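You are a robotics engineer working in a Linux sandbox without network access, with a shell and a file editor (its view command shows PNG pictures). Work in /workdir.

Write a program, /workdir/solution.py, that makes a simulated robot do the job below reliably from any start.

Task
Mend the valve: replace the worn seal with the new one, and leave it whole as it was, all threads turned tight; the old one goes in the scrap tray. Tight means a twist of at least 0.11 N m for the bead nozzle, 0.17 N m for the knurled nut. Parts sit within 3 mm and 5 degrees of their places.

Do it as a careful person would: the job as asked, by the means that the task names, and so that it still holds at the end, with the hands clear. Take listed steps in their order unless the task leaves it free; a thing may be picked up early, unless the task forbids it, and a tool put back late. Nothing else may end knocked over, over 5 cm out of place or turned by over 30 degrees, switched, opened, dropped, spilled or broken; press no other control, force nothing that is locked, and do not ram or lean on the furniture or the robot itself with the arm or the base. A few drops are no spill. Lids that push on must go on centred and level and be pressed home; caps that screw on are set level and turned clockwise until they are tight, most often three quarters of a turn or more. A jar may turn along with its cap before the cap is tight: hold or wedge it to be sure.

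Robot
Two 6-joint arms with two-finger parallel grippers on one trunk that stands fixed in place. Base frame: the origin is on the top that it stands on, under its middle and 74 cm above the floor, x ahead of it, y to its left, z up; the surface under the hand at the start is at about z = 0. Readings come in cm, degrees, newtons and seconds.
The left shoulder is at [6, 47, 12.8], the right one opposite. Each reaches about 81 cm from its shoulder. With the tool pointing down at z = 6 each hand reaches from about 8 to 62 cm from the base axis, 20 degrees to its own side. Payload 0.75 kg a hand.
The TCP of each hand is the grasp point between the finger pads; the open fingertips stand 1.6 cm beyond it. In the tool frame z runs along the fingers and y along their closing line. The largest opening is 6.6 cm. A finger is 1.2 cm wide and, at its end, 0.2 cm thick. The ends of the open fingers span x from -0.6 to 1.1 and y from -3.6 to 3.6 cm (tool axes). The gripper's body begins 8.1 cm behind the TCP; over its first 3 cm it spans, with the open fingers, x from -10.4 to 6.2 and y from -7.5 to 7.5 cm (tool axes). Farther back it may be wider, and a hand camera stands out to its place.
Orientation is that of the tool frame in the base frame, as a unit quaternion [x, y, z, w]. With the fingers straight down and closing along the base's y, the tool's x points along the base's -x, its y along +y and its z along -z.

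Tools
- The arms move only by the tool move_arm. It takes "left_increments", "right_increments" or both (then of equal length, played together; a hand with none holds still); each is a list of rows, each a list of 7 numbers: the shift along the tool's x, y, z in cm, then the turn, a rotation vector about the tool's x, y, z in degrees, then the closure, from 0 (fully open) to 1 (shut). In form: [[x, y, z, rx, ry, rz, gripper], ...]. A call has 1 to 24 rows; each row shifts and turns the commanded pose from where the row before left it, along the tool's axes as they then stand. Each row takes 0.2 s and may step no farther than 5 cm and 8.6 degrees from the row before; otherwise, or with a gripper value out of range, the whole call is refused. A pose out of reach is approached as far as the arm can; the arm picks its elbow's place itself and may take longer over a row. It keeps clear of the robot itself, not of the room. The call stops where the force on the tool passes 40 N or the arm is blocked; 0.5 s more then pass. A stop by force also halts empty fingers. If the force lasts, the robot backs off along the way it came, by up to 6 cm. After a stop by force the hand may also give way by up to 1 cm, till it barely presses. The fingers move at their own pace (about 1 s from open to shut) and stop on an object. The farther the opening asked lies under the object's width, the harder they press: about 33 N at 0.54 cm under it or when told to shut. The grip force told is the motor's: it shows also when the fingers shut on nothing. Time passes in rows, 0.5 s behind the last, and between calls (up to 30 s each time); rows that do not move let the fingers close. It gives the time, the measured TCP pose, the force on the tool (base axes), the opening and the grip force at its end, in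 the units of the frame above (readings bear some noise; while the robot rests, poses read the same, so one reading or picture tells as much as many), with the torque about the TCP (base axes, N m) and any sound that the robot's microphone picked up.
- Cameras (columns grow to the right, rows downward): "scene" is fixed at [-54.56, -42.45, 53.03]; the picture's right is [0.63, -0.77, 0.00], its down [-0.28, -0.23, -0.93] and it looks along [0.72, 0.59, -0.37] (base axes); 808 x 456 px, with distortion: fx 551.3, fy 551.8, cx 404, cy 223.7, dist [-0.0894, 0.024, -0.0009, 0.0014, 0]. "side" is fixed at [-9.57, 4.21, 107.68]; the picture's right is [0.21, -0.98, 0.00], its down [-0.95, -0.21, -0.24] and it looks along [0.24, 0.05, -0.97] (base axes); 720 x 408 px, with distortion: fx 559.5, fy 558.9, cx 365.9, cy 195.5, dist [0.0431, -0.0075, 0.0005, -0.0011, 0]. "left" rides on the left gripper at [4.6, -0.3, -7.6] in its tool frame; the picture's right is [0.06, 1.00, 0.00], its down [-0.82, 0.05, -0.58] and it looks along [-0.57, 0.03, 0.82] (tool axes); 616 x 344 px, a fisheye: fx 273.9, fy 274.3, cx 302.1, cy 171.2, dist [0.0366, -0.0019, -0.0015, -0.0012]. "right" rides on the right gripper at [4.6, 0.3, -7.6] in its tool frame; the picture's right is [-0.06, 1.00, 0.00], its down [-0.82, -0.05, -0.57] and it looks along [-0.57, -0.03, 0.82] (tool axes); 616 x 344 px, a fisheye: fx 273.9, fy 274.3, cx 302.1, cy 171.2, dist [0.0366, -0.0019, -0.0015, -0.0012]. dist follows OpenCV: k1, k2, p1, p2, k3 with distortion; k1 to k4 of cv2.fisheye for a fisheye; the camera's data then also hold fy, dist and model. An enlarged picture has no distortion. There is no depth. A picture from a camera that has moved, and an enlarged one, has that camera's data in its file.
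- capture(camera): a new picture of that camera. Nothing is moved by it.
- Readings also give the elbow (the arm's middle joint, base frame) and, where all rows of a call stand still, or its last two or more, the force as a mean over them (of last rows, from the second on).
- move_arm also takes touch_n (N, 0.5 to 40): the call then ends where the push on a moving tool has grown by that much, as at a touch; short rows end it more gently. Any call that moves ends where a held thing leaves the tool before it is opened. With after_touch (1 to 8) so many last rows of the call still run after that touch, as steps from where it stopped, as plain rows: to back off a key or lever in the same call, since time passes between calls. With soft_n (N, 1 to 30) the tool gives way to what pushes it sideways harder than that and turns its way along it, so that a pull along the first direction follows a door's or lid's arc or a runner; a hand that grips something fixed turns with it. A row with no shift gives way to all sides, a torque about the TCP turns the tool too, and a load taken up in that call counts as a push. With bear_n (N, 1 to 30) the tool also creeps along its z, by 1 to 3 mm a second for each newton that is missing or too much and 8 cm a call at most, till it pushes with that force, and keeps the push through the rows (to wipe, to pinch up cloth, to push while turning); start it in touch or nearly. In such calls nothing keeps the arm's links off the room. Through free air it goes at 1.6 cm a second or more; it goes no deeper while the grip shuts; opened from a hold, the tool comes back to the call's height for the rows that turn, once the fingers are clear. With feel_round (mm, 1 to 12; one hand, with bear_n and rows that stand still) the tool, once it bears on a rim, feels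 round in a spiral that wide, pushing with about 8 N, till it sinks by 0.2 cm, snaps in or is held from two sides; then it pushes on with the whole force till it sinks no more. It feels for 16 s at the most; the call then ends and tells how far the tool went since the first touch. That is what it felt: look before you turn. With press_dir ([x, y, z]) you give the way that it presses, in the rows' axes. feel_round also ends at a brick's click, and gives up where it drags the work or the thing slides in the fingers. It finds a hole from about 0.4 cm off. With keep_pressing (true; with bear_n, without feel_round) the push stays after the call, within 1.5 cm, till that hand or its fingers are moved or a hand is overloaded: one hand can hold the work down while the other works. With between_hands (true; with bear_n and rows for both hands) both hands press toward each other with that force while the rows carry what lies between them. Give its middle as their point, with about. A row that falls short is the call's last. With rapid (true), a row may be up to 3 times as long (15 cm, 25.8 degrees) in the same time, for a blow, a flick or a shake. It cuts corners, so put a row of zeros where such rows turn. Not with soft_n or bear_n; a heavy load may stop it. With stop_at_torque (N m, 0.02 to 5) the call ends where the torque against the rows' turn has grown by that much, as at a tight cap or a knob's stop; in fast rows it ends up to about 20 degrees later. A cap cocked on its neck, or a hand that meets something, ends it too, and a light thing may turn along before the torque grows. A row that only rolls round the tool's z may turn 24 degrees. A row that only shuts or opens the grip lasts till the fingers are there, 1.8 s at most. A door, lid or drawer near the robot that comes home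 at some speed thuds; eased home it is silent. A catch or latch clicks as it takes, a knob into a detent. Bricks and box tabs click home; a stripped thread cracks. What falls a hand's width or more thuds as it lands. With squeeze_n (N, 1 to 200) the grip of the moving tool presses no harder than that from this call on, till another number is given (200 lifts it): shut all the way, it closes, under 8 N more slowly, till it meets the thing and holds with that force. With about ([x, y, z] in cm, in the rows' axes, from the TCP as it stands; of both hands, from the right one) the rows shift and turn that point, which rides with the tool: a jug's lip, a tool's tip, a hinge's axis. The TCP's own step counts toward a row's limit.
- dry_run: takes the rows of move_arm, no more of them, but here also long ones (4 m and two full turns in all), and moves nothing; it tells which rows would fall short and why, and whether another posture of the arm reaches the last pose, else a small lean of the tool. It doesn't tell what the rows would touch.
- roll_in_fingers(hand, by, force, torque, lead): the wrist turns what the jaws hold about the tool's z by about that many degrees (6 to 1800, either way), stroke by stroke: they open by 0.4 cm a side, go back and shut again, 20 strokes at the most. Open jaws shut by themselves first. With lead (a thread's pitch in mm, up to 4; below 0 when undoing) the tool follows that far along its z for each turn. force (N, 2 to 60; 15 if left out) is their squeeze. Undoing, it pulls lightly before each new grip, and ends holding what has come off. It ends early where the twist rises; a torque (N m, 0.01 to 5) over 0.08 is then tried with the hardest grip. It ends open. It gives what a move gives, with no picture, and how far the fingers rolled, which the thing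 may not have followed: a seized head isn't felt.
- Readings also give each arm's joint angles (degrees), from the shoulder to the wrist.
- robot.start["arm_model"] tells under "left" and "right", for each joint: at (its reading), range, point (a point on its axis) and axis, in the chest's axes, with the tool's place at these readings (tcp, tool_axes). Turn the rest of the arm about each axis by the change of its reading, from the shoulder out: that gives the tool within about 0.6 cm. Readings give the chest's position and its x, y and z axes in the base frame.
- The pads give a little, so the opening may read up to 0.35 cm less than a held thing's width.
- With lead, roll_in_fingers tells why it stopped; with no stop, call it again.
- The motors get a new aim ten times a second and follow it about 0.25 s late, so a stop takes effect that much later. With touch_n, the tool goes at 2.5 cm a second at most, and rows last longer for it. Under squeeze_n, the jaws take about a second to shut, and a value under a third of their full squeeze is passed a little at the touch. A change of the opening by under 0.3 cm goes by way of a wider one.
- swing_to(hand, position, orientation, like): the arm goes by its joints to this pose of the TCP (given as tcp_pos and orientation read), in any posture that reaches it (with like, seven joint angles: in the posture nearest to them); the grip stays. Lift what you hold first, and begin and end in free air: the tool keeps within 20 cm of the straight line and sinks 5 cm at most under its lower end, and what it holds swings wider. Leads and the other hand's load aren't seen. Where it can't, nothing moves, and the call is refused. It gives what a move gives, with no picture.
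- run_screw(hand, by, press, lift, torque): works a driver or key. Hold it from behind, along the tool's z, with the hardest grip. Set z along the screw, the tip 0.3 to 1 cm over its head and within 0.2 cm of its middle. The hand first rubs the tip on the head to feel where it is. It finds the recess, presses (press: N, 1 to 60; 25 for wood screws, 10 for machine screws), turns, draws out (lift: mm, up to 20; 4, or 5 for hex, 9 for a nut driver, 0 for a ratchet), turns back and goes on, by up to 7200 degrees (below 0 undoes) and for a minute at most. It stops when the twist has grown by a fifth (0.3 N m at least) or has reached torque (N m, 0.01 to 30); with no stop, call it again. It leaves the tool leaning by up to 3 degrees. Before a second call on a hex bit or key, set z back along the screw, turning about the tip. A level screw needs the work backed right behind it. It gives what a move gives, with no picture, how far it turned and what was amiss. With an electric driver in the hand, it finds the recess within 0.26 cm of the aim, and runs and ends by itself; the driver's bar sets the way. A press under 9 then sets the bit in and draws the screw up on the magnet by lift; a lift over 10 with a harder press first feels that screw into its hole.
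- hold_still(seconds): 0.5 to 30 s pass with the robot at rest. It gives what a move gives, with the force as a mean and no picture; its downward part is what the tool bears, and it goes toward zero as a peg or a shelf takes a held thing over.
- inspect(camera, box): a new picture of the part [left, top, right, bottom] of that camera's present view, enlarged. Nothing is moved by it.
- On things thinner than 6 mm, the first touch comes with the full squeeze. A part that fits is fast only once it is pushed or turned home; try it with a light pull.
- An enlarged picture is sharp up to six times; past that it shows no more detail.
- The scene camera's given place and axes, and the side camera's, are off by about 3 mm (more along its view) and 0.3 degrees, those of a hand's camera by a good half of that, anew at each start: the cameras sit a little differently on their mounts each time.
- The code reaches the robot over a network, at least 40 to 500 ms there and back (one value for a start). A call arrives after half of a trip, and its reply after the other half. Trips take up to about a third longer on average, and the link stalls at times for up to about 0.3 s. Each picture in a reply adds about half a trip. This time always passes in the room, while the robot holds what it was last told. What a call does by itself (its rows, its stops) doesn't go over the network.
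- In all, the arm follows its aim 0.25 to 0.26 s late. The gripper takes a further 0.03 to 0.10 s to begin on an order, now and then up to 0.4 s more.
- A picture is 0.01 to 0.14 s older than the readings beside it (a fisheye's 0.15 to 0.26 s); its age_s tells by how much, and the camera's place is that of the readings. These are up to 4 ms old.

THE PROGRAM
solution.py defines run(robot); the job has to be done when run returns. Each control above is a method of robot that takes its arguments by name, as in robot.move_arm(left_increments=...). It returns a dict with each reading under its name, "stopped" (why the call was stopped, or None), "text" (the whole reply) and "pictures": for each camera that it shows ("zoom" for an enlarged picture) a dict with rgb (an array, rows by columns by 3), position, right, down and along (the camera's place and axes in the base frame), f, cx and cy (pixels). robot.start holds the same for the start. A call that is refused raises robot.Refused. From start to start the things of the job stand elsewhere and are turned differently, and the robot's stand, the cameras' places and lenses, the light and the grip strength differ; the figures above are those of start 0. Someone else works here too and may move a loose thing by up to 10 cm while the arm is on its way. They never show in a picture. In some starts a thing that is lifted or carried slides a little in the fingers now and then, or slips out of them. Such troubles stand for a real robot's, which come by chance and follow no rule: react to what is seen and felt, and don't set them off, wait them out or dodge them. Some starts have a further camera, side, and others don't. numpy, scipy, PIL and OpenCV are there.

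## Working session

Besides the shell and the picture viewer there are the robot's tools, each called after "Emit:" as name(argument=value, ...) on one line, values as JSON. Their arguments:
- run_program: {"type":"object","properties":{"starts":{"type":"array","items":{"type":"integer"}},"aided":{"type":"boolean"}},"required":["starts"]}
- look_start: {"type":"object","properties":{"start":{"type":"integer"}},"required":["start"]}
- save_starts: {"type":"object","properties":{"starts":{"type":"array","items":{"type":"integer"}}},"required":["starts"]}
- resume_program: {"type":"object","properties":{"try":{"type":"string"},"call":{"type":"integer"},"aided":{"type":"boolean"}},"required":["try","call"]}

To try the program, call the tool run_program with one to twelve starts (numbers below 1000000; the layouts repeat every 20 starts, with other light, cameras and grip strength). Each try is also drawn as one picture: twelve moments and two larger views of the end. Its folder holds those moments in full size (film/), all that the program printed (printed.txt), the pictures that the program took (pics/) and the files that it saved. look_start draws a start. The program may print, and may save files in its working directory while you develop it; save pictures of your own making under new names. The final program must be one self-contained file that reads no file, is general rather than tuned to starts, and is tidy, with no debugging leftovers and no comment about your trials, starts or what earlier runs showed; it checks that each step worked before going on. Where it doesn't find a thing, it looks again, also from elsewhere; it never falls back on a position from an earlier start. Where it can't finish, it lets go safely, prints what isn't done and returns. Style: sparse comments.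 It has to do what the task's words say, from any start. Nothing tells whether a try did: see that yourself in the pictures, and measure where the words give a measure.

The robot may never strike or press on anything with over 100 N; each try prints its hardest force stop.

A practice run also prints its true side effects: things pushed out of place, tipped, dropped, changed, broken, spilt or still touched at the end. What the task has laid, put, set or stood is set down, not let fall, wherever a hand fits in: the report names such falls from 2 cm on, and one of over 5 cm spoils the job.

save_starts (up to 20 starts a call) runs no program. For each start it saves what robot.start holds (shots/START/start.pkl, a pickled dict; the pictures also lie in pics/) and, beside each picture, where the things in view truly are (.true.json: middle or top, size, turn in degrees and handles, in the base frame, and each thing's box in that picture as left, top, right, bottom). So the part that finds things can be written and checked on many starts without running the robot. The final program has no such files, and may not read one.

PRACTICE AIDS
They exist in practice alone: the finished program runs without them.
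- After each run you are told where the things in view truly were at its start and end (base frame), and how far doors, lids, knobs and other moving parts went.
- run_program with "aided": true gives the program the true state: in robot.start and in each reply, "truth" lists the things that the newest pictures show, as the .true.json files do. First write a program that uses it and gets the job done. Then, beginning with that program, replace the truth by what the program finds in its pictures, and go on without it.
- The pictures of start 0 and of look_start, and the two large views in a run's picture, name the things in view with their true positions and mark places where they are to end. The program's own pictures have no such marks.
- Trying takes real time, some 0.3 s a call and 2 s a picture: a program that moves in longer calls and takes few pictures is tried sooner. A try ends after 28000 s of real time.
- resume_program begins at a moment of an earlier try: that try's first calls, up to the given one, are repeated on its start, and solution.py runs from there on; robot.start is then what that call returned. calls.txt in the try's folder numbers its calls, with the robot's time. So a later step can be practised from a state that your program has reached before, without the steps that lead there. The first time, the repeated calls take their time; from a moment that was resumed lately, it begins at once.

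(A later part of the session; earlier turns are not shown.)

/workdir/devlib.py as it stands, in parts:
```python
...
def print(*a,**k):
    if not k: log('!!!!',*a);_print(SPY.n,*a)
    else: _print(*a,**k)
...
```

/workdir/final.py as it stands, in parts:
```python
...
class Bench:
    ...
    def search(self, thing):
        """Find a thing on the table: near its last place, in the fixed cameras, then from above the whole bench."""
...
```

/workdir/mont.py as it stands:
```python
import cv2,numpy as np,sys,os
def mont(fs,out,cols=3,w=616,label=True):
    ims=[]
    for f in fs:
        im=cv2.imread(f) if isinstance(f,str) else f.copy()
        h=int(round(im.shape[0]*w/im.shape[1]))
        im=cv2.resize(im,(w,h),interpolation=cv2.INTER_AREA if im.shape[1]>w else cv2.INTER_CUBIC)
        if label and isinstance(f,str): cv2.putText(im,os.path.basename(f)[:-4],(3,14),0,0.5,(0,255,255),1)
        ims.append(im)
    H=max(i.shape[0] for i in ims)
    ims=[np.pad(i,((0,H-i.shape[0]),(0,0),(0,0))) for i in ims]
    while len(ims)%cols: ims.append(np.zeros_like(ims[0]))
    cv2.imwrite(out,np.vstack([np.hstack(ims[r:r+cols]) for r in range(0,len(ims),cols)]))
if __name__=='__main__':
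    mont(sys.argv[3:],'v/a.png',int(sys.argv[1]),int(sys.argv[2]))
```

Emit:
run_program(starts=[0,1,2,3,4,6,8,9,10,12,15,18], aided=true)

```text
start 0: the program ran to its end; ended at 1686 s after 1140 calls; force stops 0; side effects: none; picture: runs/026_start0/film.png
truly, at the start (base frame, cm): seal middle [17.2, -24.7, 1.0], turned -110.0 degrees; valve housing middle [15.2, 0.0, 8.6], turned -90.0 degrees; nozzle plate middle [16.0, 0.0, 11.6], turned -90.0 degrees; bead nozzle middle [16.0, 0.0, 14.5], turned -90.0 degrees; knurled nut middle [16.0, 4.6, 13.0], turned -90.0 degrees; knurled nut middle [16.0, -4.6, 13.0], turned -90.0 degrees; scrap tray top [7.5, 33.0, 0.4], turned -90.0 degrees; leaflet middle [45.8, 0.5, 13.3], turned -100.0 degrees; scrap tray middle [7.5, 33.0, 1.3], turned -90.0 degrees
truly, at the end (base frame, cm): seal middle [16.0, 0.0, 8.0], turned -110.0 degrees; valve housing middle [15.2, 0.0, 8.6], turned -90.0 degrees; nozzle plate middle [16.0, -0.1, 11.5], turned -91.0 degrees; bead nozzle middle [16.0, -0.1, 14.5], turned -91.0 degrees; knurled nut middle [16.0, 4.6, 13.0], turned -153.0 degrees; knurled nut middle [16.0, -4.6, 13.0], turned -83.0 degrees; worn seal middle [28.0, 0.3, 1.0], turned -78.0 degrees; scrap tray top [7.5, 33.0, 0.4], turned -90.0 degrees; leaflet middle [45.8, 0.5, 13.3], turned -100.0 degrees; scrap tray middle [7.5, 33.0, 1.3], turned -90.0 degrees
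1058 Trouble: the fingers missed the worn seal.
1084 Trouble: the fingers missed the worn seal.
1109 Trouble: the fingers missed the worn seal.
1135 Trouble: the fingers missed the worn seal.
1140 step 15 Trouble('gave up: scrap the worn seal') real 2596

start 1: the program ran to its end; ended at 1488 s after 1008 calls; force stops 0; side effects: none; picture: runs/026_start1/film.png
truly, at the start (base frame, cm): seal middle [22.7, -23.5, 1.0], turned 150.0 degrees; valve housing middle [25.2, -10.0, 8.6], turned -90.0 degrees; nozzle plate middle [26.0, -10.0, 11.6], turned -90.0 degrees; bead nozzle middle [26.0, -10.0, 14.5], turned -90.0 degrees; knurled nut middle [26.0, -5.4, 13.0], turned -90.0 degrees; knurled nut middle [26.0, -14.6, 13.0], turned -90.0 degrees; scrap tray top [17.5, 23.0, 0.4], turned -90.0 degrees; leaflet middle [51.0, -7.8, 13.3], turned -74.0 degrees; scrap tray middle [17.5, 23.0, 1.3], turned -90.0 degrees
truly, at the end (base frame, cm): seal middle [26.0, -10.0, 8.0], turned 91.0 degrees; valve housing middle [25.1, -10.0, 8.6], turned -90.0 degrees; nozzle plate middle [26.0, -9.9, 11.5], turned -90.0 degrees; bead nozzle middle [26.0, -9.9, 14.5], turned -90.0 degrees; knurled nut middle [26.0, -5.4, 13.0], turned 6.0 degrees; knurled nut middle [26.0, -14.6, 13.0], turned -128.0 degrees; worn seal middle [17.6, 23.1, 1.4], turned -91.0 degrees; scrap tray top [17.5, 23.0, 0.4], turned -90.0 degrees; scrap tray middle [17.5, 23.0, 1.3], turned -90.0 degrees
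569 Trouble: the knurled nut is not where it was.
1008 done, real 2273

start 2: the program ran to its end; ended at 88 s after 46 calls; force stops 0; side effects: none; picture: runs/026_start2/film.png
truly, at the start (base frame, cm): seal middle [16.6, -5.9, 1.0], turned 158.0 degrees; valve housing middle [25.2, 0.0, 8.6], turned -90.0 degrees; nozzle plate middle [26.0, 0.0, 11.6], turned -90.0 degrees; bead nozzle middle [26.0, 0.0, 14.5], turned -90.0 degrees; knurled nut middle [26.0, 4.6, 13.0], turned -90.0 degrees; knurled nut middle [26.0, -4.6, 13.0], turned -90.0 degrees; scrap tray top [17.5, 33.0, 0.4], turned -90.0 degrees; leaflet middle [51.2, 3.7, 13.3], turned -74.0 degrees; scrap tray middle [17.5, 33.0, 1.3], turned -90.0 degrees
truly, at the end (base frame, cm): seal middle [16.6, -5.9, 1.0], turned 158.0 degrees; valve housing middle [25.2, 0.0, 8.6], turned -90.0 degrees; nozzle plate middle [26.0, 0.0, 11.6], turned -90.0 degrees; bead nozzle middle [26.0, 0.0, 14.5], turned -90.0 degrees; knurled nut middle [26.0, 4.6, 13.0], turned -90.0 degrees; knurled nut middle [26.0, -4.6, 13.0], turned -90.0 degrees; scrap tray top [17.5, 33.0, 0.4], turned -90.0 degrees; leaflet middle [51.2, 3.7, 13.3], turned -74.0 degrees; scrap tray middle [17.5, 33.0, 1.3], turned -90.0 degrees
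42 Trouble: no hand can get at the new seal.
43 Trouble: no hand can get at the new seal.
44 Trouble: no hand can get at the new seal.
45 Trouble: no hand can get at the new seal.
46 step 1 Trouble('gave up: find the new seal') real 184

start 3: the program ran to its end; ended at 1606 s after 985 calls; force stops 0; side effects: none; picture: runs/026_start3/film.png
truly, at the start (base frame, cm): seal middle [15.9, -26.7, 1.0], turned 97.0 degrees; valve housing middle [30.2, -10.0, 8.6], turned -90.0 degrees; nozzle plate middle [31.0, -10.0, 11.6], turned -90.0 degrees; bead nozzle middle [31.0, -10.0, 14.5], turned -90.0 degrees; knurled nut middle [31.0, -5.4, 13.0], turned -90.0 degrees; knurled nut middle [31.0, -14.6, 13.0], turned -90.0 degrees; scrap tray top [22.5, 23.0, 0.4], turned -90.0 degrees; scrap tray middle [22.5, 23.0, 1.3], turned -90.0 degrees
truly, at the end (base frame, cm): valve housing middle [31.9, -10.0, 8.6], turned 90.0 degrees; nozzle plate middle [30.9, -10.1, 11.5], turned -90.0 degrees; bead nozzle middle [30.9, -10.1, 14.5], turned -90.0 degrees; knurled nut middle [31.0, -5.4, 13.0], turned -155.0 degrees; knurled nut middle [31.0, -14.6, 13.0], turned -117.0 degrees; worn seal middle [22.6, 23.0, 1.4], turned -76.0 degrees; scrap tray top [22.5, 23.0, 0.4], turned -90.0 degrees; scrap tray middle [22.5, 23.0, 1.3], turned -90.0 degrees
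416 Trouble: the valve housing is not where it was.
985 done, real 2348

start 4: the program ran to its end; ended at 1415 s after 924 calls; force stops 0; side effects: none; picture: runs/026_start4/film.png
truly, at the start (base frame, cm): seal middle [32.2, -15.2, 1.0], turned 131.0 degrees; valve housing middle [25.2, 5.0, 8.6], turned -90.0 degrees; nozzle plate middle [26.0, 5.0, 11.6], turned -90.0 degrees; bead nozzle middle [26.0, 5.0, 14.5], turned -90.0 degrees; knurled nut middle [26.0, 9.6, 13.0], turned -90.0 degrees; knurled nut middle [26.0, 0.4, 13.0], turned -90.0 degrees; scrap tray top [17.5, 38.0, 0.4], turned -90.0 degrees; scrap tray middle [17.5, 38.0, 1.3], turned -90.0 degrees; leaflet middle [55.5, -2.3, 13.3], turned -78.0 degrees
truly, at the end (base frame, cm): seal middle [26.0, 5.0, 8.0], turned -124.0 degrees; valve housing middle [25.2, 5.0, 8.6], turned -91.0 degrees; nozzle plate middle [26.0, 5.0, 11.6], turned -90.0 degrees; bead nozzle middle [26.0, 5.0, 14.5], turned -90.0 degrees; knurled nut middle [26.0, 9.6, 13.0], turned -129.0 degrees; knurled nut middle [19.0, -13.6, 1.3], turned -96.0 degrees; worn seal middle [14.0, 4.9, 1.0], turned -86.0 degrees; scrap tray top [17.5, 38.0, 0.4], turned -90.0 degrees; scrap tray middle [17.5, 38.0, 1.3], turned -90.0 degrees; leaflet middle [55.5, -2.3, 13.3], turned -78.0 degrees
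52 Trouble: the new seal is not where it was.
851 Trouble: the knurled nut slipped out of the fingers.
874 Trouble: the knurled nut is not where it was.
896 Trouble: the knurled nut is not where it was.
919 Trouble: the knurled nut is not where it was.
924 step 13 Trouble('gave up: screw on the knurled nut') real 2196

start 6: the program ran to its end; ended at 480 s after 252 calls; force stops 0; side effects: none; picture: runs/026_start6/film.png
truly, at the start (base frame, cm): seal middle [17.8, 7.3, 1.0], turned 51.0 degrees; valve housing middle [30.2, 5.0, 8.6], turned -90.0 degrees; nozzle plate middle [31.0, 5.0, 11.6], turned -90.0 degrees; bead nozzle middle [31.0, 5.0, 14.5], turned -90.0 degrees; knurled nut middle [31.0, 9.6, 13.0], turned -90.0 degrees; knurled nut middle [31.0, 0.4, 13.0], turned -90.0 degrees; scrap tray top [22.5, 38.0, 0.4], turned -90.0 degrees; leaflet middle [52.3, 16.4, 13.3], turned -96.0 degrees; scrap tray middle [22.5, 38.0, 1.3], turned -90.0 degrees
truly, at the end (base frame, cm): seal middle [17.8, 7.3, 1.0], turned 51.0 degrees; valve housing middle [30.5, 9.6, 11.0], turned -110.0 degrees; needle seat middle [31.0, 4.9, 10.2], turned -90.0 degrees; nozzle plate middle [32.5, 24.5, 1.4], turned -90.0 degrees; bead nozzle middle [32.5, 24.5, 4.3], turned -90.0 degrees; knurled nut middle [23.4, 20.0, 1.0], turned -162.0 degrees; knurled nut middle [19.0, 14.1, 1.0], turned -117.0 degrees; worn seal middle [31.0, 4.9, 8.0], turned -90.0 degrees; scrap tray top [22.5, 38.0, 0.4], turned -90.0 degrees; leaflet middle [52.3, 16.4, 13.3], turned -96.0 degrees; scrap tray middle [22.5, 38.0, 1.3], turned -90.0 degrees
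223 Trouble: the valve cannot be made out.
233 Trouble: the valve cannot be made out.
241 Trouble: the valve cannot be made out.
249 Trouble: the valve cannot be made out.
252 step 5 Trouble('gave up: take off the needle seat') real 693

start 8: the program ran to its end; ended at 94 s after 56 calls; force stops 0; side effects: none; picture: runs/026_start8/film.png
truly, at the start (base frame, cm): seal middle [32.9, -1.3, 1.0], turned 82.0 degrees; valve housing middle [25.2, 5.0, 8.6], turned -90.0 degrees; nozzle plate middle [26.0, 5.0, 11.6], turned -90.0 degrees; bead nozzle middle [26.0, 5.0, 14.5], turned -90.0 degrees; knurled nut middle [26.0, 9.6, 13.0], turned -90.0 degrees; knurled nut middle [26.0, 0.4, 13.0], turned -90.0 degrees; scrap tray top [17.5, 38.0, 0.4], turned -90.0 degrees; scrap tray middle [17.5, 38.0, 1.3], turned -90.0 degrees; leaflet middle [51.7, 9.2, 13.3], turned -101.0 degrees
truly, at the end (base frame, cm): seal middle [32.9, -1.3, 1.0], turned 82.0 degrees; valve housing middle [25.2, 5.0, 8.6], turned -90.0 degrees; nozzle plate middle [26.0, 5.0, 11.6], turned -90.0 degrees; bead nozzle middle [26.0, 5.0, 14.5], turned -90.0 degrees; knurled nut middle [26.0, 9.6, 13.0], turned -90.0 degrees; knurled nut middle [26.0, 0.4, 13.0], turned -90.0 degrees; scrap tray top [17.5, 38.0, 0.4], turned -90.0 degrees; leaflet middle [51.7, 9.2, 13.3], turned -101.0 degrees; scrap tray middle [17.5, 38.0, 1.3], turned -90.0 degrees
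48 Trouble: no hand can get at the new seal.
52 Trouble: no hand can get at the new seal.
54 Trouble: no hand can get at the new seal.
55 Trouble: no hand can get at the new seal.
56 step 1 Trouble('gave up: find the new seal') real 244

start 9: the program ran to its end; ended at 1627 s after 945 calls; force stops 0; side effects: none; picture: runs/026_start9/film.png
truly, at the start (base frame, cm): seal middle [22.3, -23.8, 1.0], turned 19.0 degrees; valve housing middle [25.2, -5.0, 8.6], turned -90.0 degrees; nozzle plate middle [26.0, -5.0, 11.6], turned -90.0 degrees; bead nozzle middle [26.0, -5.0, 14.5], turned -90.0 degrees; knurled nut middle [26.0, -0.4, 13.0], turned -90.0 degrees; knurled nut middle [26.0, -9.6, 13.0], turned -90.0 degrees; scrap tray top [17.5, 28.0, 0.4], turned -90.0 degrees; leaflet middle [46.2, -10.1, 13.3], turned -97.0 degrees; scrap tray middle [17.5, 28.0, 1.3], turned -90.0 degrees
truly, at the end (base frame, cm): valve housing middle [25.3, -5.1, 8.6], turned -90.0 degrees; nozzle plate middle [26.1, -5.0, 11.5], turned -90.0 degrees; bead nozzle middle [26.1, -5.0, 14.5], turned -90.0 degrees; knurled nut middle [26.0, -0.4, 13.0], turned -80.0 degrees; knurled nut middle [26.0, -9.6, 13.0], turned -107.0 degrees; worn seal middle [17.7, 27.8, 1.4], turned -94.0 degrees; scrap tray top [17.5, 28.0, 0.4], turned -90.0 degrees; scrap tray middle [17.5, 28.0, 1.3], turned -90.0 degrees; leaflet middle [46.2, -10.1, 13.3], turned -97.0 degrees
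945 done, real 2347

start 10: the program ran to its end; ended at 1963 s after 1214 calls; force stops 0; side effects: none; picture: runs/026_start10/film.png
truly, at the start (base frame, cm): seal middle [12.2, -14.3, 1.0], turned -102.0 degrees; valve housing middle [35.2, -5.0, 8.6], turned -90.0 degrees; nozzle plate middle [36.0, -5.0, 11.6], turned -90.0 degrees; bead nozzle middle [36.0, -5.0, 14.5], turned -90.0 degrees; knurled nut middle [36.0, -0.4, 13.0], turned -90.0 degrees; knurled nut middle [36.0, -9.6, 13.0], turned -90.0 degrees; scrap tray top [27.5, 28.0, 0.4], turned -90.0 degrees; scrap tray middle [27.5, 28.0, 1.3], turned -90.0 degrees
truly, at the end (base frame, cm): seal middle [36.0, -5.0, 8.0], turned -101.0 degrees; valve housing middle [35.3, -4.9, 8.6], turned -90.0 degrees; nozzle plate middle [36.0, -4.9, 11.5], turned -90.0 degrees; bead nozzle middle [36.0, -4.9, 14.5], turned -90.0 degrees; knurled nut middle [36.0, -0.4, 13.0], turned 76.0 degrees; knurled nut middle [36.0, -9.6, 13.0], turned -132.0 degrees; worn seal middle [27.6, 28.2, 1.4], turned -96.0 degrees; scrap tray top [27.5, 28.0, 0.4], turned -90.0 degrees; scrap tray middle [27.5, 28.0, 1.3], turned -90.0 degrees
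887 Trouble: the knurled nut does not get tight.
1214 done, real 2781

start 12: the program ran to its end; ended at 341 s after 192 calls; force stops 0; side effects: none; picture: runs/026_start12/film.png
truly, at the start (base frame, cm): seal middle [30.8, -28.7, 1.0], turned -166.0 degrees; valve housing middle [35.2, -10.0, 8.6], turned -90.0 degrees; nozzle plate middle [36.0, -10.0, 11.6], turned -90.0 degrees; bead nozzle middle [36.0, -10.0, 14.5], turned -90.0 degrees; knurled nut middle [36.0, -5.4, 13.0], turned -90.0 degrees; knurled nut middle [36.0, -14.6, 13.0], turned -90.0 degrees; scrap tray top [27.5, 23.0, 0.4], turned -90.0 degrees; scrap tray middle [27.5, 23.0, 1.3], turned -90.0 degrees; leaflet middle [63.7, -13.3, 13.3], turned -81.0 degrees
truly, at the end (base frame, cm): seal middle [30.8, -28.7, 1.0], turned -166.0 degrees; valve housing middle [35.2, -10.0, 8.6], turned -90.0 degrees; nozzle plate middle [36.0, -10.0, 11.6], turned -90.0 degrees; bead nozzle middle [36.0, -10.0, 14.5], turned -90.0 degrees; knurled nut middle [37.2, -8.0, 13.0], turned -115.0 degrees; knurled nut middle [24.3, -19.1, 1.0], turned -81.0 degrees; scrap tray top [27.5, 23.0, 0.4], turned -90.0 degrees; scrap tray middle [27.5, 23.0, 1.3], turned -90.0 degrees
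144 Trouble: the knurled nut slipped out of the fingers.
158 Trouble: the right arm finds no place to look from.
173 Trouble: the right arm finds no place to look from.
188 Trouble: the right arm finds no place to look from.
192 step 3 Trouble('gave up: take off the knurled nut') real 485

start 15: the program ran to its end; ended at 1655 s after 1081 calls; force stops 1, the hardest at 40 N; side effects: none; picture: runs/026_start15/film.png
truly, at the start (base frame, cm): seal middle [13.6, -0.4, 1.0], turned -177.0 degrees; valve housing middle [30.2, 0.0, 8.6], turned -90.0 degrees; nozzle plate middle [31.0, 0.0, 11.6], turned -90.0 degrees; bead nozzle middle [31.0, 0.0, 14.5], turned -90.0 degrees; knurled nut middle [31.0, 4.6, 13.0], turned -90.0 degrees; knurled nut middle [31.0, -4.6, 13.0], turned -90.0 degrees; scrap tray top [22.5, 33.0, 0.4], turned -90.0 degrees; scrap tray middle [22.5, 33.0, 1.3], turned -90.0 degrees; leaflet middle [55.5, 2.9, 13.3], turned -90.0 degrees
truly, at the end (base frame, cm): seal middle [31.0, 0.0, 8.0], turned -179.0 degrees; valve housing middle [30.1, -0.1, 8.6], turned -90.0 degrees; nozzle plate middle [31.0, 0.0, 11.5], turned -90.0 degrees; bead nozzle middle [31.0, 0.0, 14.5], turned -90.0 degrees; knurled nut middle [31.0, 4.6, 13.0], turned 168.0 degrees; knurled nut middle [31.0, -4.6, 13.0], turned -173.0 degrees; worn seal middle [22.7, 33.0, 1.4], turned -15.0 degrees; scrap tray top [22.5, 33.0, 0.4], turned -90.0 degrees; scrap tray middle [22.5, 33.0, 1.3], turned -90.0 degrees
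252 Trouble: something lies under the needle seat.
668 Trouble: the right arm was stopped.
1081 done, real 2462

start 18: the program ran to its end; ended at 1429 s after 939 calls; force stops 0; side effects: none; picture: runs/026_start18/film.png
truly, at the start (base frame, cm): seal middle [6.7, -19.3, 1.0], turned 68.0 degrees; valve housing middle [30.2, -10.0, 8.6], turned -90.0 degrees; nozzle plate middle [31.0, -10.0, 11.6], turned -90.0 degrees; bead nozzle middle [31.0, -10.0, 14.5], turned -90.0 degrees; knurled nut middle [31.0, -5.4, 13.0], turned -90.0 degrees; knurled nut middle [31.0, -14.6, 13.0], turned -90.0 degrees; scrap tray top [22.5, 23.0, 0.4], turned -90.0 degrees; leaflet middle [60.2, -10.6, 13.3], turned -79.0 degrees; scrap tray middle [22.5, 23.0, 1.3], turned -90.0 degrees
truly, at the end (base frame, cm): valve housing middle [30.3, -9.9, 8.6], turned -90.0 degrees; nozzle plate middle [31.0, -10.0, 11.5], turned -90.0 degrees; bead nozzle middle [31.0, -10.0, 14.5], turned -90.0 degrees; knurled nut middle [31.0, -5.4, 13.0], turned -141.0 degrees; knurled nut middle [31.0, -14.6, 13.0], turned -128.0 degrees; worn seal middle [22.6, 23.0, 1.4], turned -76.0 degrees; scrap tray top [22.5, 23.0, 0.4], turned -90.0 degrees; scrap tray middle [22.5, 23.0, 1.3], turned -90.0 degrees
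939 done, real 2137
```

```bash
cd /workdir; cat > lg.sh <<'EOF'
#!/bin/sh
# lg.sh run from to [all]
if [ "$4" = all ]; then P='^$'; else P='   roll\|   adv'; fi
grep -v "$P" runs/$1/log.txt | awk -v a=$2 -v b=$3 '$1+0>=a && $1+0<=b' | sed 's/  */ /g; s/\[ /[/g; s/ \]/]/g; s/ left \[.*//' | cut -c1-${W:-200}
EOF
chmod +x lg.sh; ./lg.sh 026_start6 188 226; python3 mont.py 3 500 $(ls runs/026_start6/o*.jpg | tail -9 | head -6)
```

```text
 188 385.6 measure nozzle plate True [0.78, 0.78] slid [-0.07 -0.02 -0.04 0.18 -0.26 -0.] g [0.2 -0.03 1.71] tilt 0.4 p[-0.03 -0.04 10.21] t[0.2 0.1] y0.1 TRUE [([0.0, 0.0, 11.6], 0.0, 0)]
 197 400.5 lift True p[-0.08 0. 14.84] t[0. -0.2] y-0.2 load [-9.8 0.29] F [1.0, -2.5, -9.3] Mz 0.04 w 3.97 32.8
 197 400.5 >> put 
 201 408.9 travel left p[1.52 19.29 5.7] t[-0.2 -0.4] y-90.2 miss [0.07 -0.19 0.2 -0.31 -0.15 -0.19] calls 4
 203 410.3 measure nozzle plate True [0.79, 0.79] slid [0.01 0.01 0. 0.01 -3.34 -0.09] g [0.15 -0.02 1.7] tilt 3.8 p[1.58 19.32 4.12] t[-0.2 3.4] y-0.0 TRUE [([1.5, 19.5, 5.5], 0.0, 3)]
 207 417.6 lower True p[1.45 19.48 0.79] t[0.2 0.1] y-0.1 load [-1.2 -0.13] F [-2.4, 1.9, -1.7] Mz 0.02 w 3.96 31.9
 210 422.0 lower False p[1.68 19.35 0.41] t[-0.4 0.5] y0.1 load [6.2 -0.87] F [-1.7, 1.2, 4.5] Mz -0.05 w 3.96 31.9
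 211 423.4 grip None p[1.67 19.09 2.08] t[-0.6 -3.2] y-90.2 load [6.6 -0.39] F [-0.5, 1.1, 4.9] Mz 0.02 w 5.25 0.1
 214 427.9 lift True p[1.61 19.01 7.42] t[-0.6 -3.3] y-90.2 load [-7.1 0.42] F [0.4, -0.4, -2.2] Mz -0.02 w 5.25 0.0
 216 429.4 spot nozzle plate True [0.8, 'sh0.91'] p[1.65 19.37 -0.06] t[-0.2 0.2] y0.1 exp [1.68 19.35 0.] TRUE [([1.5, 19.5, 1.4], 0.0, 0)]
 216 429.4 ==== step 5 take off the needle seat real 605 cpu 42
 216 429.4 >> pull_off needle seat
 217 432.4 grip None p[1.65 18.91 7.63] t[-0.5 -3.] y-90.3 load [-6.7 0.5] F [1.6, -1.1, -1.8] Mz 0.04 w 3.24 0.1
 221 439.1 travel left p[0. -0.25 17.3] t[-0. 0.] y-90.0 miss [-0.02 -0.07 -0.02 0.01 0.18 -0.05] calls 4
 223 440.5 sight left False [0.38] corr [0. -0. 0. 0. 0. 0.]
 223 440.5 !!!! Trouble: the valve cannot be made out.
 223 440.5 >> recover
 224 442.7 grip None p[-0.09 -0.3 17.11] t[0.4 -0.1] y-90.0 load [-2.8 0.53] F [1.9, -4.0, 2.1] Mz 0.01 w 4.55 0.1
 226 445.4 lift True p[-0.1 -0.27 20.46] t[0.2 0.2] y-90.1 load [-4.9 -0.21] F [-3.4, 5.9, -2.8] Mz -0.06 w 4.55 0.0
 226 445.4 >> pull_off needle seat
```

View /workdir/v/a.png

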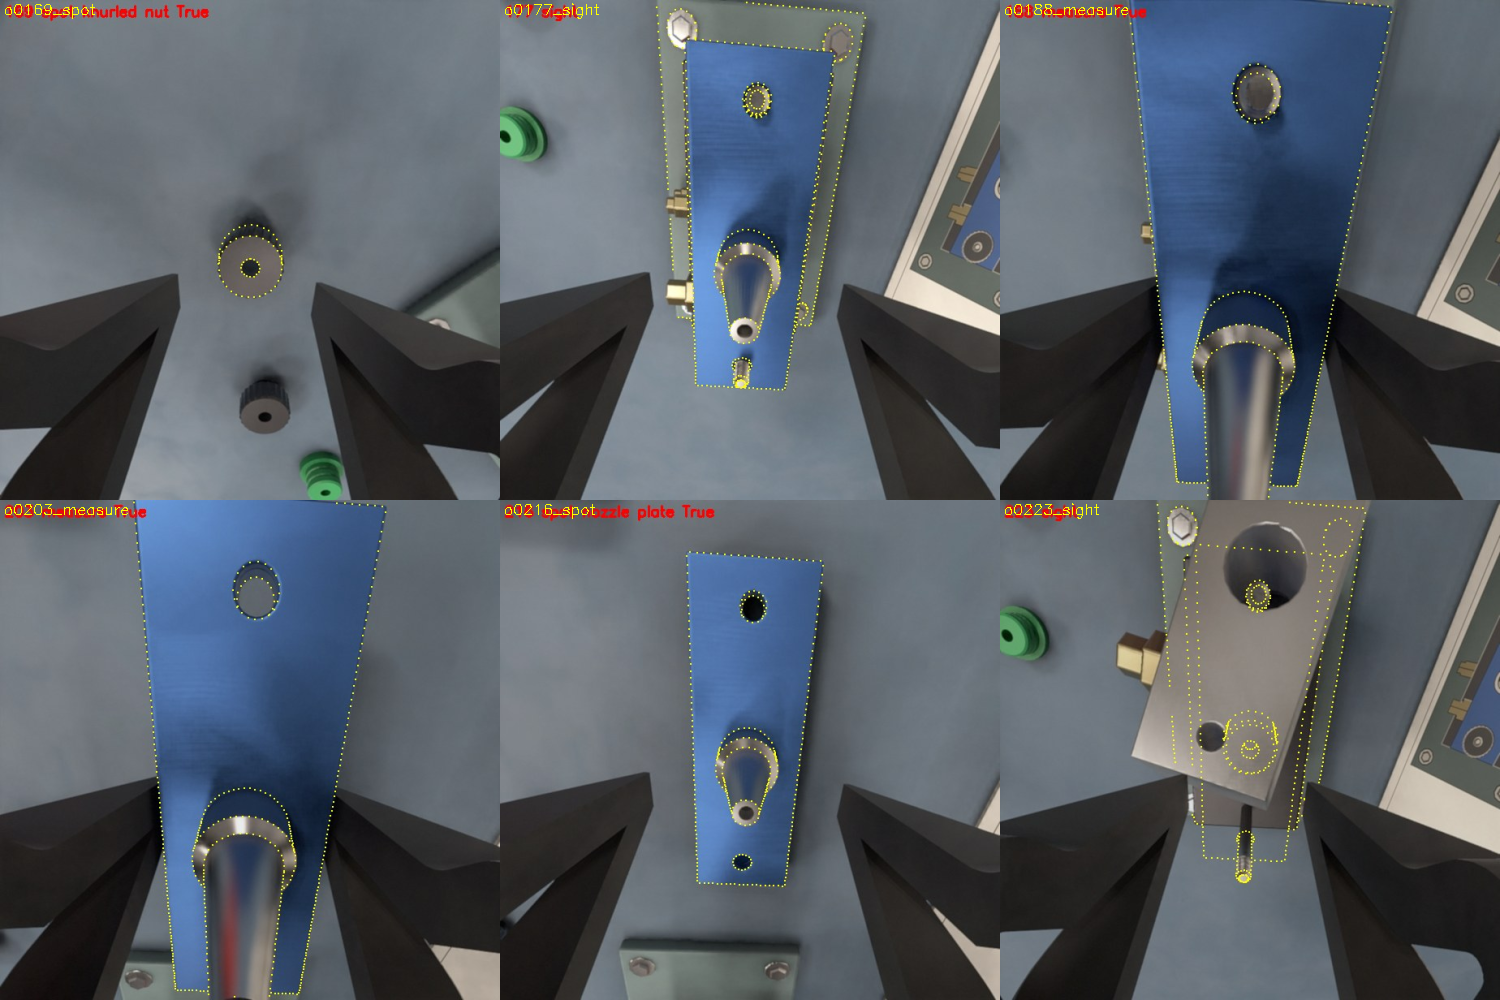

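```bash
cd /workdir && python3 - <<'EOF'
import re,glob,collections,numpy as np
D=collections.defaultdict(list)
for f in sorted(glob.glob('runs/026*/log.txt')):
    for l in open(f):
        m=re.search(r'measure (.*?) (True|False) .*slid \[(.*?)\] g \[(.*?)\] tilt (\S+)',l)
        if m:
            sl=np.array(m[3].split(),float);g=np.array(m[4].split(),float);D[m[1]].append(g[2])
            if abs(sl[[0,2]]).max()>.2 or abs(sl[4])>4 or m[2]=='False': print(f[9:16],l[:5],m[1],m[2],sl[[0,2,4]],'g',g,m[5])
for k,v in D.items(): print(k,len(v),np.percentile(v,[0,10,50,90,100]).round(2))
EOF
./lg.sh 026_start6 177 197 all | cut -c1-130
```

```text
start0/ 1029  worn seal True [ 0.12 -0.07 -4.03] g [ 0.36 -0.06  2.42] 3.9
start15  237  needle seat True [  0.52  -0.82 -18.11] g [ 0.08 -0.06  2.02] 17.9
start15  247  needle seat True [ 0.16 -0.16  4.13] g [ 0.33 -0.11  1.88] 14.0
start15  257  needle seat True [-0.51  1.1  13.9 ] g [ 0.08 -0.14  2.94] 0.2
start15  343  worn seal True [-0.   -0.21 -5.58] g [ 0.01 -0.11  2.16] 5.8
start15  360  worn seal True [-0.16  0.21  3.42] g [-0.07 -0.14  2.39] 2.4
start15  403  new seal True [-0.02 -0.15 -4.26] g [ 0.09 -0.14  2.26] 4.7
start3/  372  new seal True [ 0.07 -0.14 -4.35] g [ 0.2  -0.05  2.29] 4.6
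start4/  440  new seal True [ 0.13 -0.12 -4.36] g [0.25 0.01 2.31] 4.7
start4/  648  knurled nut True [-0.    0.72 -0.9 ] g [-0.04  0.02  2.8 ] 0.8
start9/  932  worn seal True [ 0.1  -0.18 -4.06] g [0.25 0.09 2.28] 4.5
knurled nut 35 [1.82 1.91 2.11 2.28 2.8 ]
nozzle plate 32 [1.7  1.73 1.9  1.98 2.05]
needle seat 25 [1.88 2.86 2.95 3.14 3.23]
valve housing 30 [2.03 2.2  2.29 2.34 2.39]
worn seal 29 [2.16 2.28 2.46 2.61 2.68]
new seal 9 [2.26 2.28 2.5  2.6  2.62]
 177 369.0 sight left True [0.78] corr [-0.02 -0.01 0.01 -0.02 0.05 -0.01]
 178 372.1 adv p[-0.03 -0.26 16.1] t[0.1 0.1] y-90.0 load [-0.1 -0.01] F [3.5, -7.7, 0.8] Mz 0.0 w 5.24 0.1
 179 373.6 adv p[-0.03 -0.26 15.08] t[-0.1 0.2] y-90.0 load [0. -0.03] F [4.1, -6.1, 0.9] Mz -0.01 w 5.24 0.1
 180 375.4 adv p[-0.09 -0.32 14.47] t[-0.1 0.3] y-90.1 load [0.9 -0.06] F [1.5, -1.9, 1.8] Mz -0.02 w 5.24 0.0
 181 376.8 adv p[-0.15 -0.26 13.53] t[-0.2 0.4] y-90.1 load [0.2 -0.08] F [1.1, -2.6, 1.1] Mz 0.01 w 5.24 0.1
 182 378.0 adv p[-0.14 -0.25 13.28] t[-0.1 0.1] y-90.1 load [-0.9 -0.12] F [-1.0, 0.6, 0.0] Mz 0.01 w 5.24 0.1
 182 378.0 lower True p[-0.14 -0.25 13.28] t[-0.1 0.1] y-90.1 load [-0.9 -0.12] F [-1.0, 0.6, 0.0] Mz 0.01 w 5.24 0.1
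 183 379.6 adv p[-0.11 -0.3 12.87] t[-0.1 0.3] y-90.1 load [0.8 -0.05] F [1.3, -0.3, 1.7] Mz -0.01 w 5.24 0.0
 184 381.2 adv p[-0.09 -0.33 12.35] t[-0.1 0.3] y-90.1 load [0.2 -0.07] F [0.2, -1.3, 1.1] Mz 0.03 w 5.24 0.1
 185 382.4 adv p[-0.06 -0.29 12.1] t[0. -0.] y-90.0 load [-0.5 -0.08] F [-0.6, 1.2, 0.4] Mz -0.01 w 5.24 0.0
 185 382.4 lower True p[-0.06 -0.29 12.1] t[0. -0.] y-90.0 load [-0.5 -0.08] F [-0.6, 1.2, 0.4] Mz -0.01 w 5.24 0.0
 186 384.1 grip None p[-0.03 -0.28 11.95] t[0. -0.2] y-90.1 load [-0.3 -0.53] F [-2.5, 3.7, 0.6] Mz 0.02 w 3.97 33.1
 186 384.1 >> withdraw
 188 385.6 measure nozzle plate True [0.78, 0.78] slid [-0.07 -0.02 -0.04 0.18 -0.26 -0.] g [0.2 -0.03 1.71] tilt 0.4 p[-0.03 -0.0
 189 389.0 adv p[-0.12 0. 10.57] t[0.4 -0.2] y0.1 load [-8.5 0.18] F [-1.2, -0.3, -8.0] Mz 0.07 w 3.97 33.1
 190 390.6 adv p[-0.07 -0.01 11.1] t[0.6 -0.3] y0.0 load [-8.2 0.24] F [0.5, -0.9, -7.7] Mz 0.01 w 3.97 32.8
 191 392.1 adv p[-0.08 -0.02 11.47] t[0.5 -0.4] y0.0 load [-7.6 0.32] F [1.0, -3.3, -7.1] Mz -0.01 w 3.97 33.4
 192 393.6 adv p[-0.1 -0.01 11.85] t[0.5 -0.6] y0.0 load [-10.6 0.18] F [1.1, -2.4, -10.1] Mz 0.02 w 3.97 32.9
 193 395.1 adv p[-0.07 0. 12.31] t[0.4 -0.5] y0.2 load [-9.6 0.14] F [0.6, -2.8, -9.1] Mz 0.02 w 3.97 32.8
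 194 396.4 adv p[-0.04 0. 12.91] t[0.1 -0.3] y0.1 load [-10.1 0.15] F [2.4, -5.3, -9.6] Mz 0.01 w 3.97 32.8
 195 397.8 adv p[-0.09 0. 13.51] t[0.2 -0.4] y-0.2 load [-10.3 0.17] F [0.7, -3.4, -9.8] Mz 0.01 w 3.97 32.8
 196 399.1 adv p[-0.1 0.02 14.18] t[0. -0.4] y-0.2 load [-9.7 0.17] F [2.1, -4.8, -9.2] Mz 0.01 w 3.97 33.0
 197 400.5 adv p[-0.08 0. 14.84] t[0. -0.2] y-0.2 load [-9.8 0.29] F [1.0, -2.5, -9.3] Mz 0.04 w 3.97 32.8
 197 400.5 lift True p[-0.08 0. 14.84] t[0. -0.2] y-0.2 load [-9.8 0.29] F [1.0, -2.5, -9.3] Mz 0.04 w 3.97 32.8
 197 400.5 >> put 
```

```bash
cd /workdir && ./lg.sh 026_start12 136 148 all | cut -c1-150; echo; ./lg.sh 026_start4 836 866 | cut -c1-170;  python3 mont.py 3 500 $(ls runs/026_start12/o*.jpg | tail -2) $(ls runs/026_start4/o08[5-7]*.jpg | head -4)
```

```text
 136 264.1 roll p[0.03 4.53 14.26] t[0.2 -0.2] y42.2 Mz -0.01 F [2.5, 4.5, 0.3] w 3.74 0.0
 137 267.0 roll p[-0.01 4.47 14.34] t[0.3 -0.] y42.4 Mz 0.02 F [1.7, 3.3, -0.3] w 3.66 0.0
 139 269.2 grip None p[-0.02 4.61 14.84] t[0. -0.4] y41.9 load [-1.8 -0.23] F [-1.2, -1.3, 0.0] Mz -0.01 w 2.38 33.2
 140 270.2 adv p[0.04 4.65 13.37] t[-0.1 -0.] y-0.1 load [-2.2 0.05] F [-2.8, -3.9, -2.2] Mz -0.01 w 2.38 32.9
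 141 271.5 adv p[0.02 4.59 13.8] t[-0.1 0.1] y-0.1 load [-3.4 0.02] F [-3.0, -3.3, -3.4] Mz 0.0 w 2.38 32.8
 142 272.8 adv p[0.05 4.5 14.48] t[-0.2 0.2] y-0.1 load [-1.4 0.05] F [-2.2, -2.9, -1.4] Mz 0.02 w 2.38 33.1
 142 272.8 lift True p[0.05 4.5 14.48] t[-0.2 0.2] y-0.1 load [-1.4 0.05] F [-2.2, -2.9, -1.4] Mz 0.02 w 2.38 33.1
 142 272.8 >> put 
 144 276.7 STOP stopped in row 3 (right hand): the held thing left the tool; the commanded pose is now the measured one
 144 276.7 !!!! Trouble: the knurled nut slipped out of the fingers.
 144 276.7 >> recover
 145 278.6 grip None p[-0.94 3.59 17.99] t[0.1 0.8] y46.6 load [1.9 0.24] F [3.8, 3.7, 1.9] Mz 0.0 w 3.17 0.1
 146 279.7 adv p[-0.88 3.7 19.63] t[0.6 1.4] y46.5 load [-4.7 -0.2] F [-4.0, -5.6, -2.8] Mz 0.0 w 3.17 0.0
 147 280.8 adv p[-0.91 3.7 19.95] t[0.7 1.4] y46.6 load [-3.6 -0.22] F [0.0, -0.3, -1.7] Mz -0.02 w 3.17 0.1
 147 280.8 lift True p[-0.91 3.7 19.95] t[0.7 1.4] y46.6 load [-3.6 -0.22] F [0.0, -0.3, -1.7] Mz -0.02 w 3.17 0.1
 148 282.8 travel right p[0. 4.6 19.] t[-0. -0.] y90.0 miss [-0.02 0.14 0.52 -0.5 0.17 -0.2] calls 1

 836 1310.7 travel right p[-2.95 -18.01 8.33] t[-0. -0.] y90.0 miss [-0.11 -0.08 0.07 -0.32 0.18 0.19] calls 2
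 838 1312.0 spot knurled nut True [0.75, 'sh0.78'] p[-2.95 -18.03 -0.01] t[-0.1 -0.] y48.6 exp [-2.95 -18.01 -0.07] TRUE [([0.0, 4.6, 13.0], -39.0, 0), ([-3.0, -18.1, 1.0
 841 1316.8 lower True p[-3. -18.03 4.41] t[0. 0.1] y89.9 load [0.9 -0.02] F [0.1, -0.6, 1.1] Mz 0.0 w 3.68 0.1
 843 1318.1 spot knurled nut True [0.73, 'sh0.74'] p[-2.95 -18.01 -0.07] t[0. 0.1] y48.6 exp [-2.95 -18.03 -0.01] TRUE [([0.0, 4.6, 13.0], -39.0, 0), ([-3.0, -18.1, 1.0],
 847 1323.4 lower True p[-2.9 -17.98 1.94] t[-0. 0.] y90.0 load [-0.2 -0.01] F [-0.2, 0.7, 1.3] Mz 0.02 w 3.68 0.0
 848 1324.7 grip None p[-2.94 -18.04 1.89] t[0.1 0.1] y90.0 load [4.9 -0.] F [0.8, 2.2, 6.4] Mz 0.05 w 2.38 32.4
 850 1327.6 lift True p[-3.01 -18.16 3.51] t[0.1 0.3] y48.4 load [-9.5 -0.19] F [-0.1, -0.1, -3.1] Mz -0.02 w 2.06 0.0
 850 1327.6 >> push_home 
 851 1328.7 STOP stopped in row 2 (right hand): the held thing left the tool; the commanded pose is now the measured one
 851 1328.7 !!!! Trouble: the knurled nut slipped out of the fingers.
 851 1328.7 >> recover
 852 1330.1 grip None p[-2.85 -18.04 5.92] t[-0.3 -0.1] y89.8 load [-4.7 -0.02] F [-1.2, 1.1, 1.7] Mz 0.09 w 3.19 0.1
 856 1335.4 lift True p[-2.95 -18.1 12.23] t[0.1 0.1] y89.9 load [-5. -0.21] F [-0.1, -0.4, -3.3] Mz 0.01 w 3.19 0.1
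 856 1335.4 >> screw_on knurled nut
 856 1335.4 >> search knurled nut
 857 1336.8 travel right p[-2.81 -21.49 16.] t[-0. -0.] y90.0 miss [-0.04 0.1 -0.25 -0.52 0.39 -0.16] calls 1
 859 1338.1 hints knurled nut [array([-7.31, -18.54])]
 860 1340.0 travel right p[-7.31 -20.84 12.] t[-0. -0.] y90.0 miss [-0.01 -0.13 -0.07 -0.82 0.51 0.21] calls 1
 862 1341.2 spot knurled nut True [0.52, 'sh0.65'] p[-6.93 -18.45 -0.64] t[0. 0.] y0.0 exp [-7.31 -18.54 0.] TRUE [([0.0, 4.6, 13.0], -39.0, 0), ([-7.0, -18.6, 1.3], -6.0
 862 1341.2 >> take knurled nut
 863 1343.1 grip None p[-7.36 -20.92 11.9] t[0.3 0.7] y90.2 load [-1.2 -0.] F [2.0, 3.4, 0.5] Mz 0.02 w 3.71 0.2
 865 1345.5 travel right p[-6.93 -18.45 7.76] t[-0. -0.] y90.0 miss [0.01 -0.11 -0.02 -0.08 0.14 -0.1] calls 2
```

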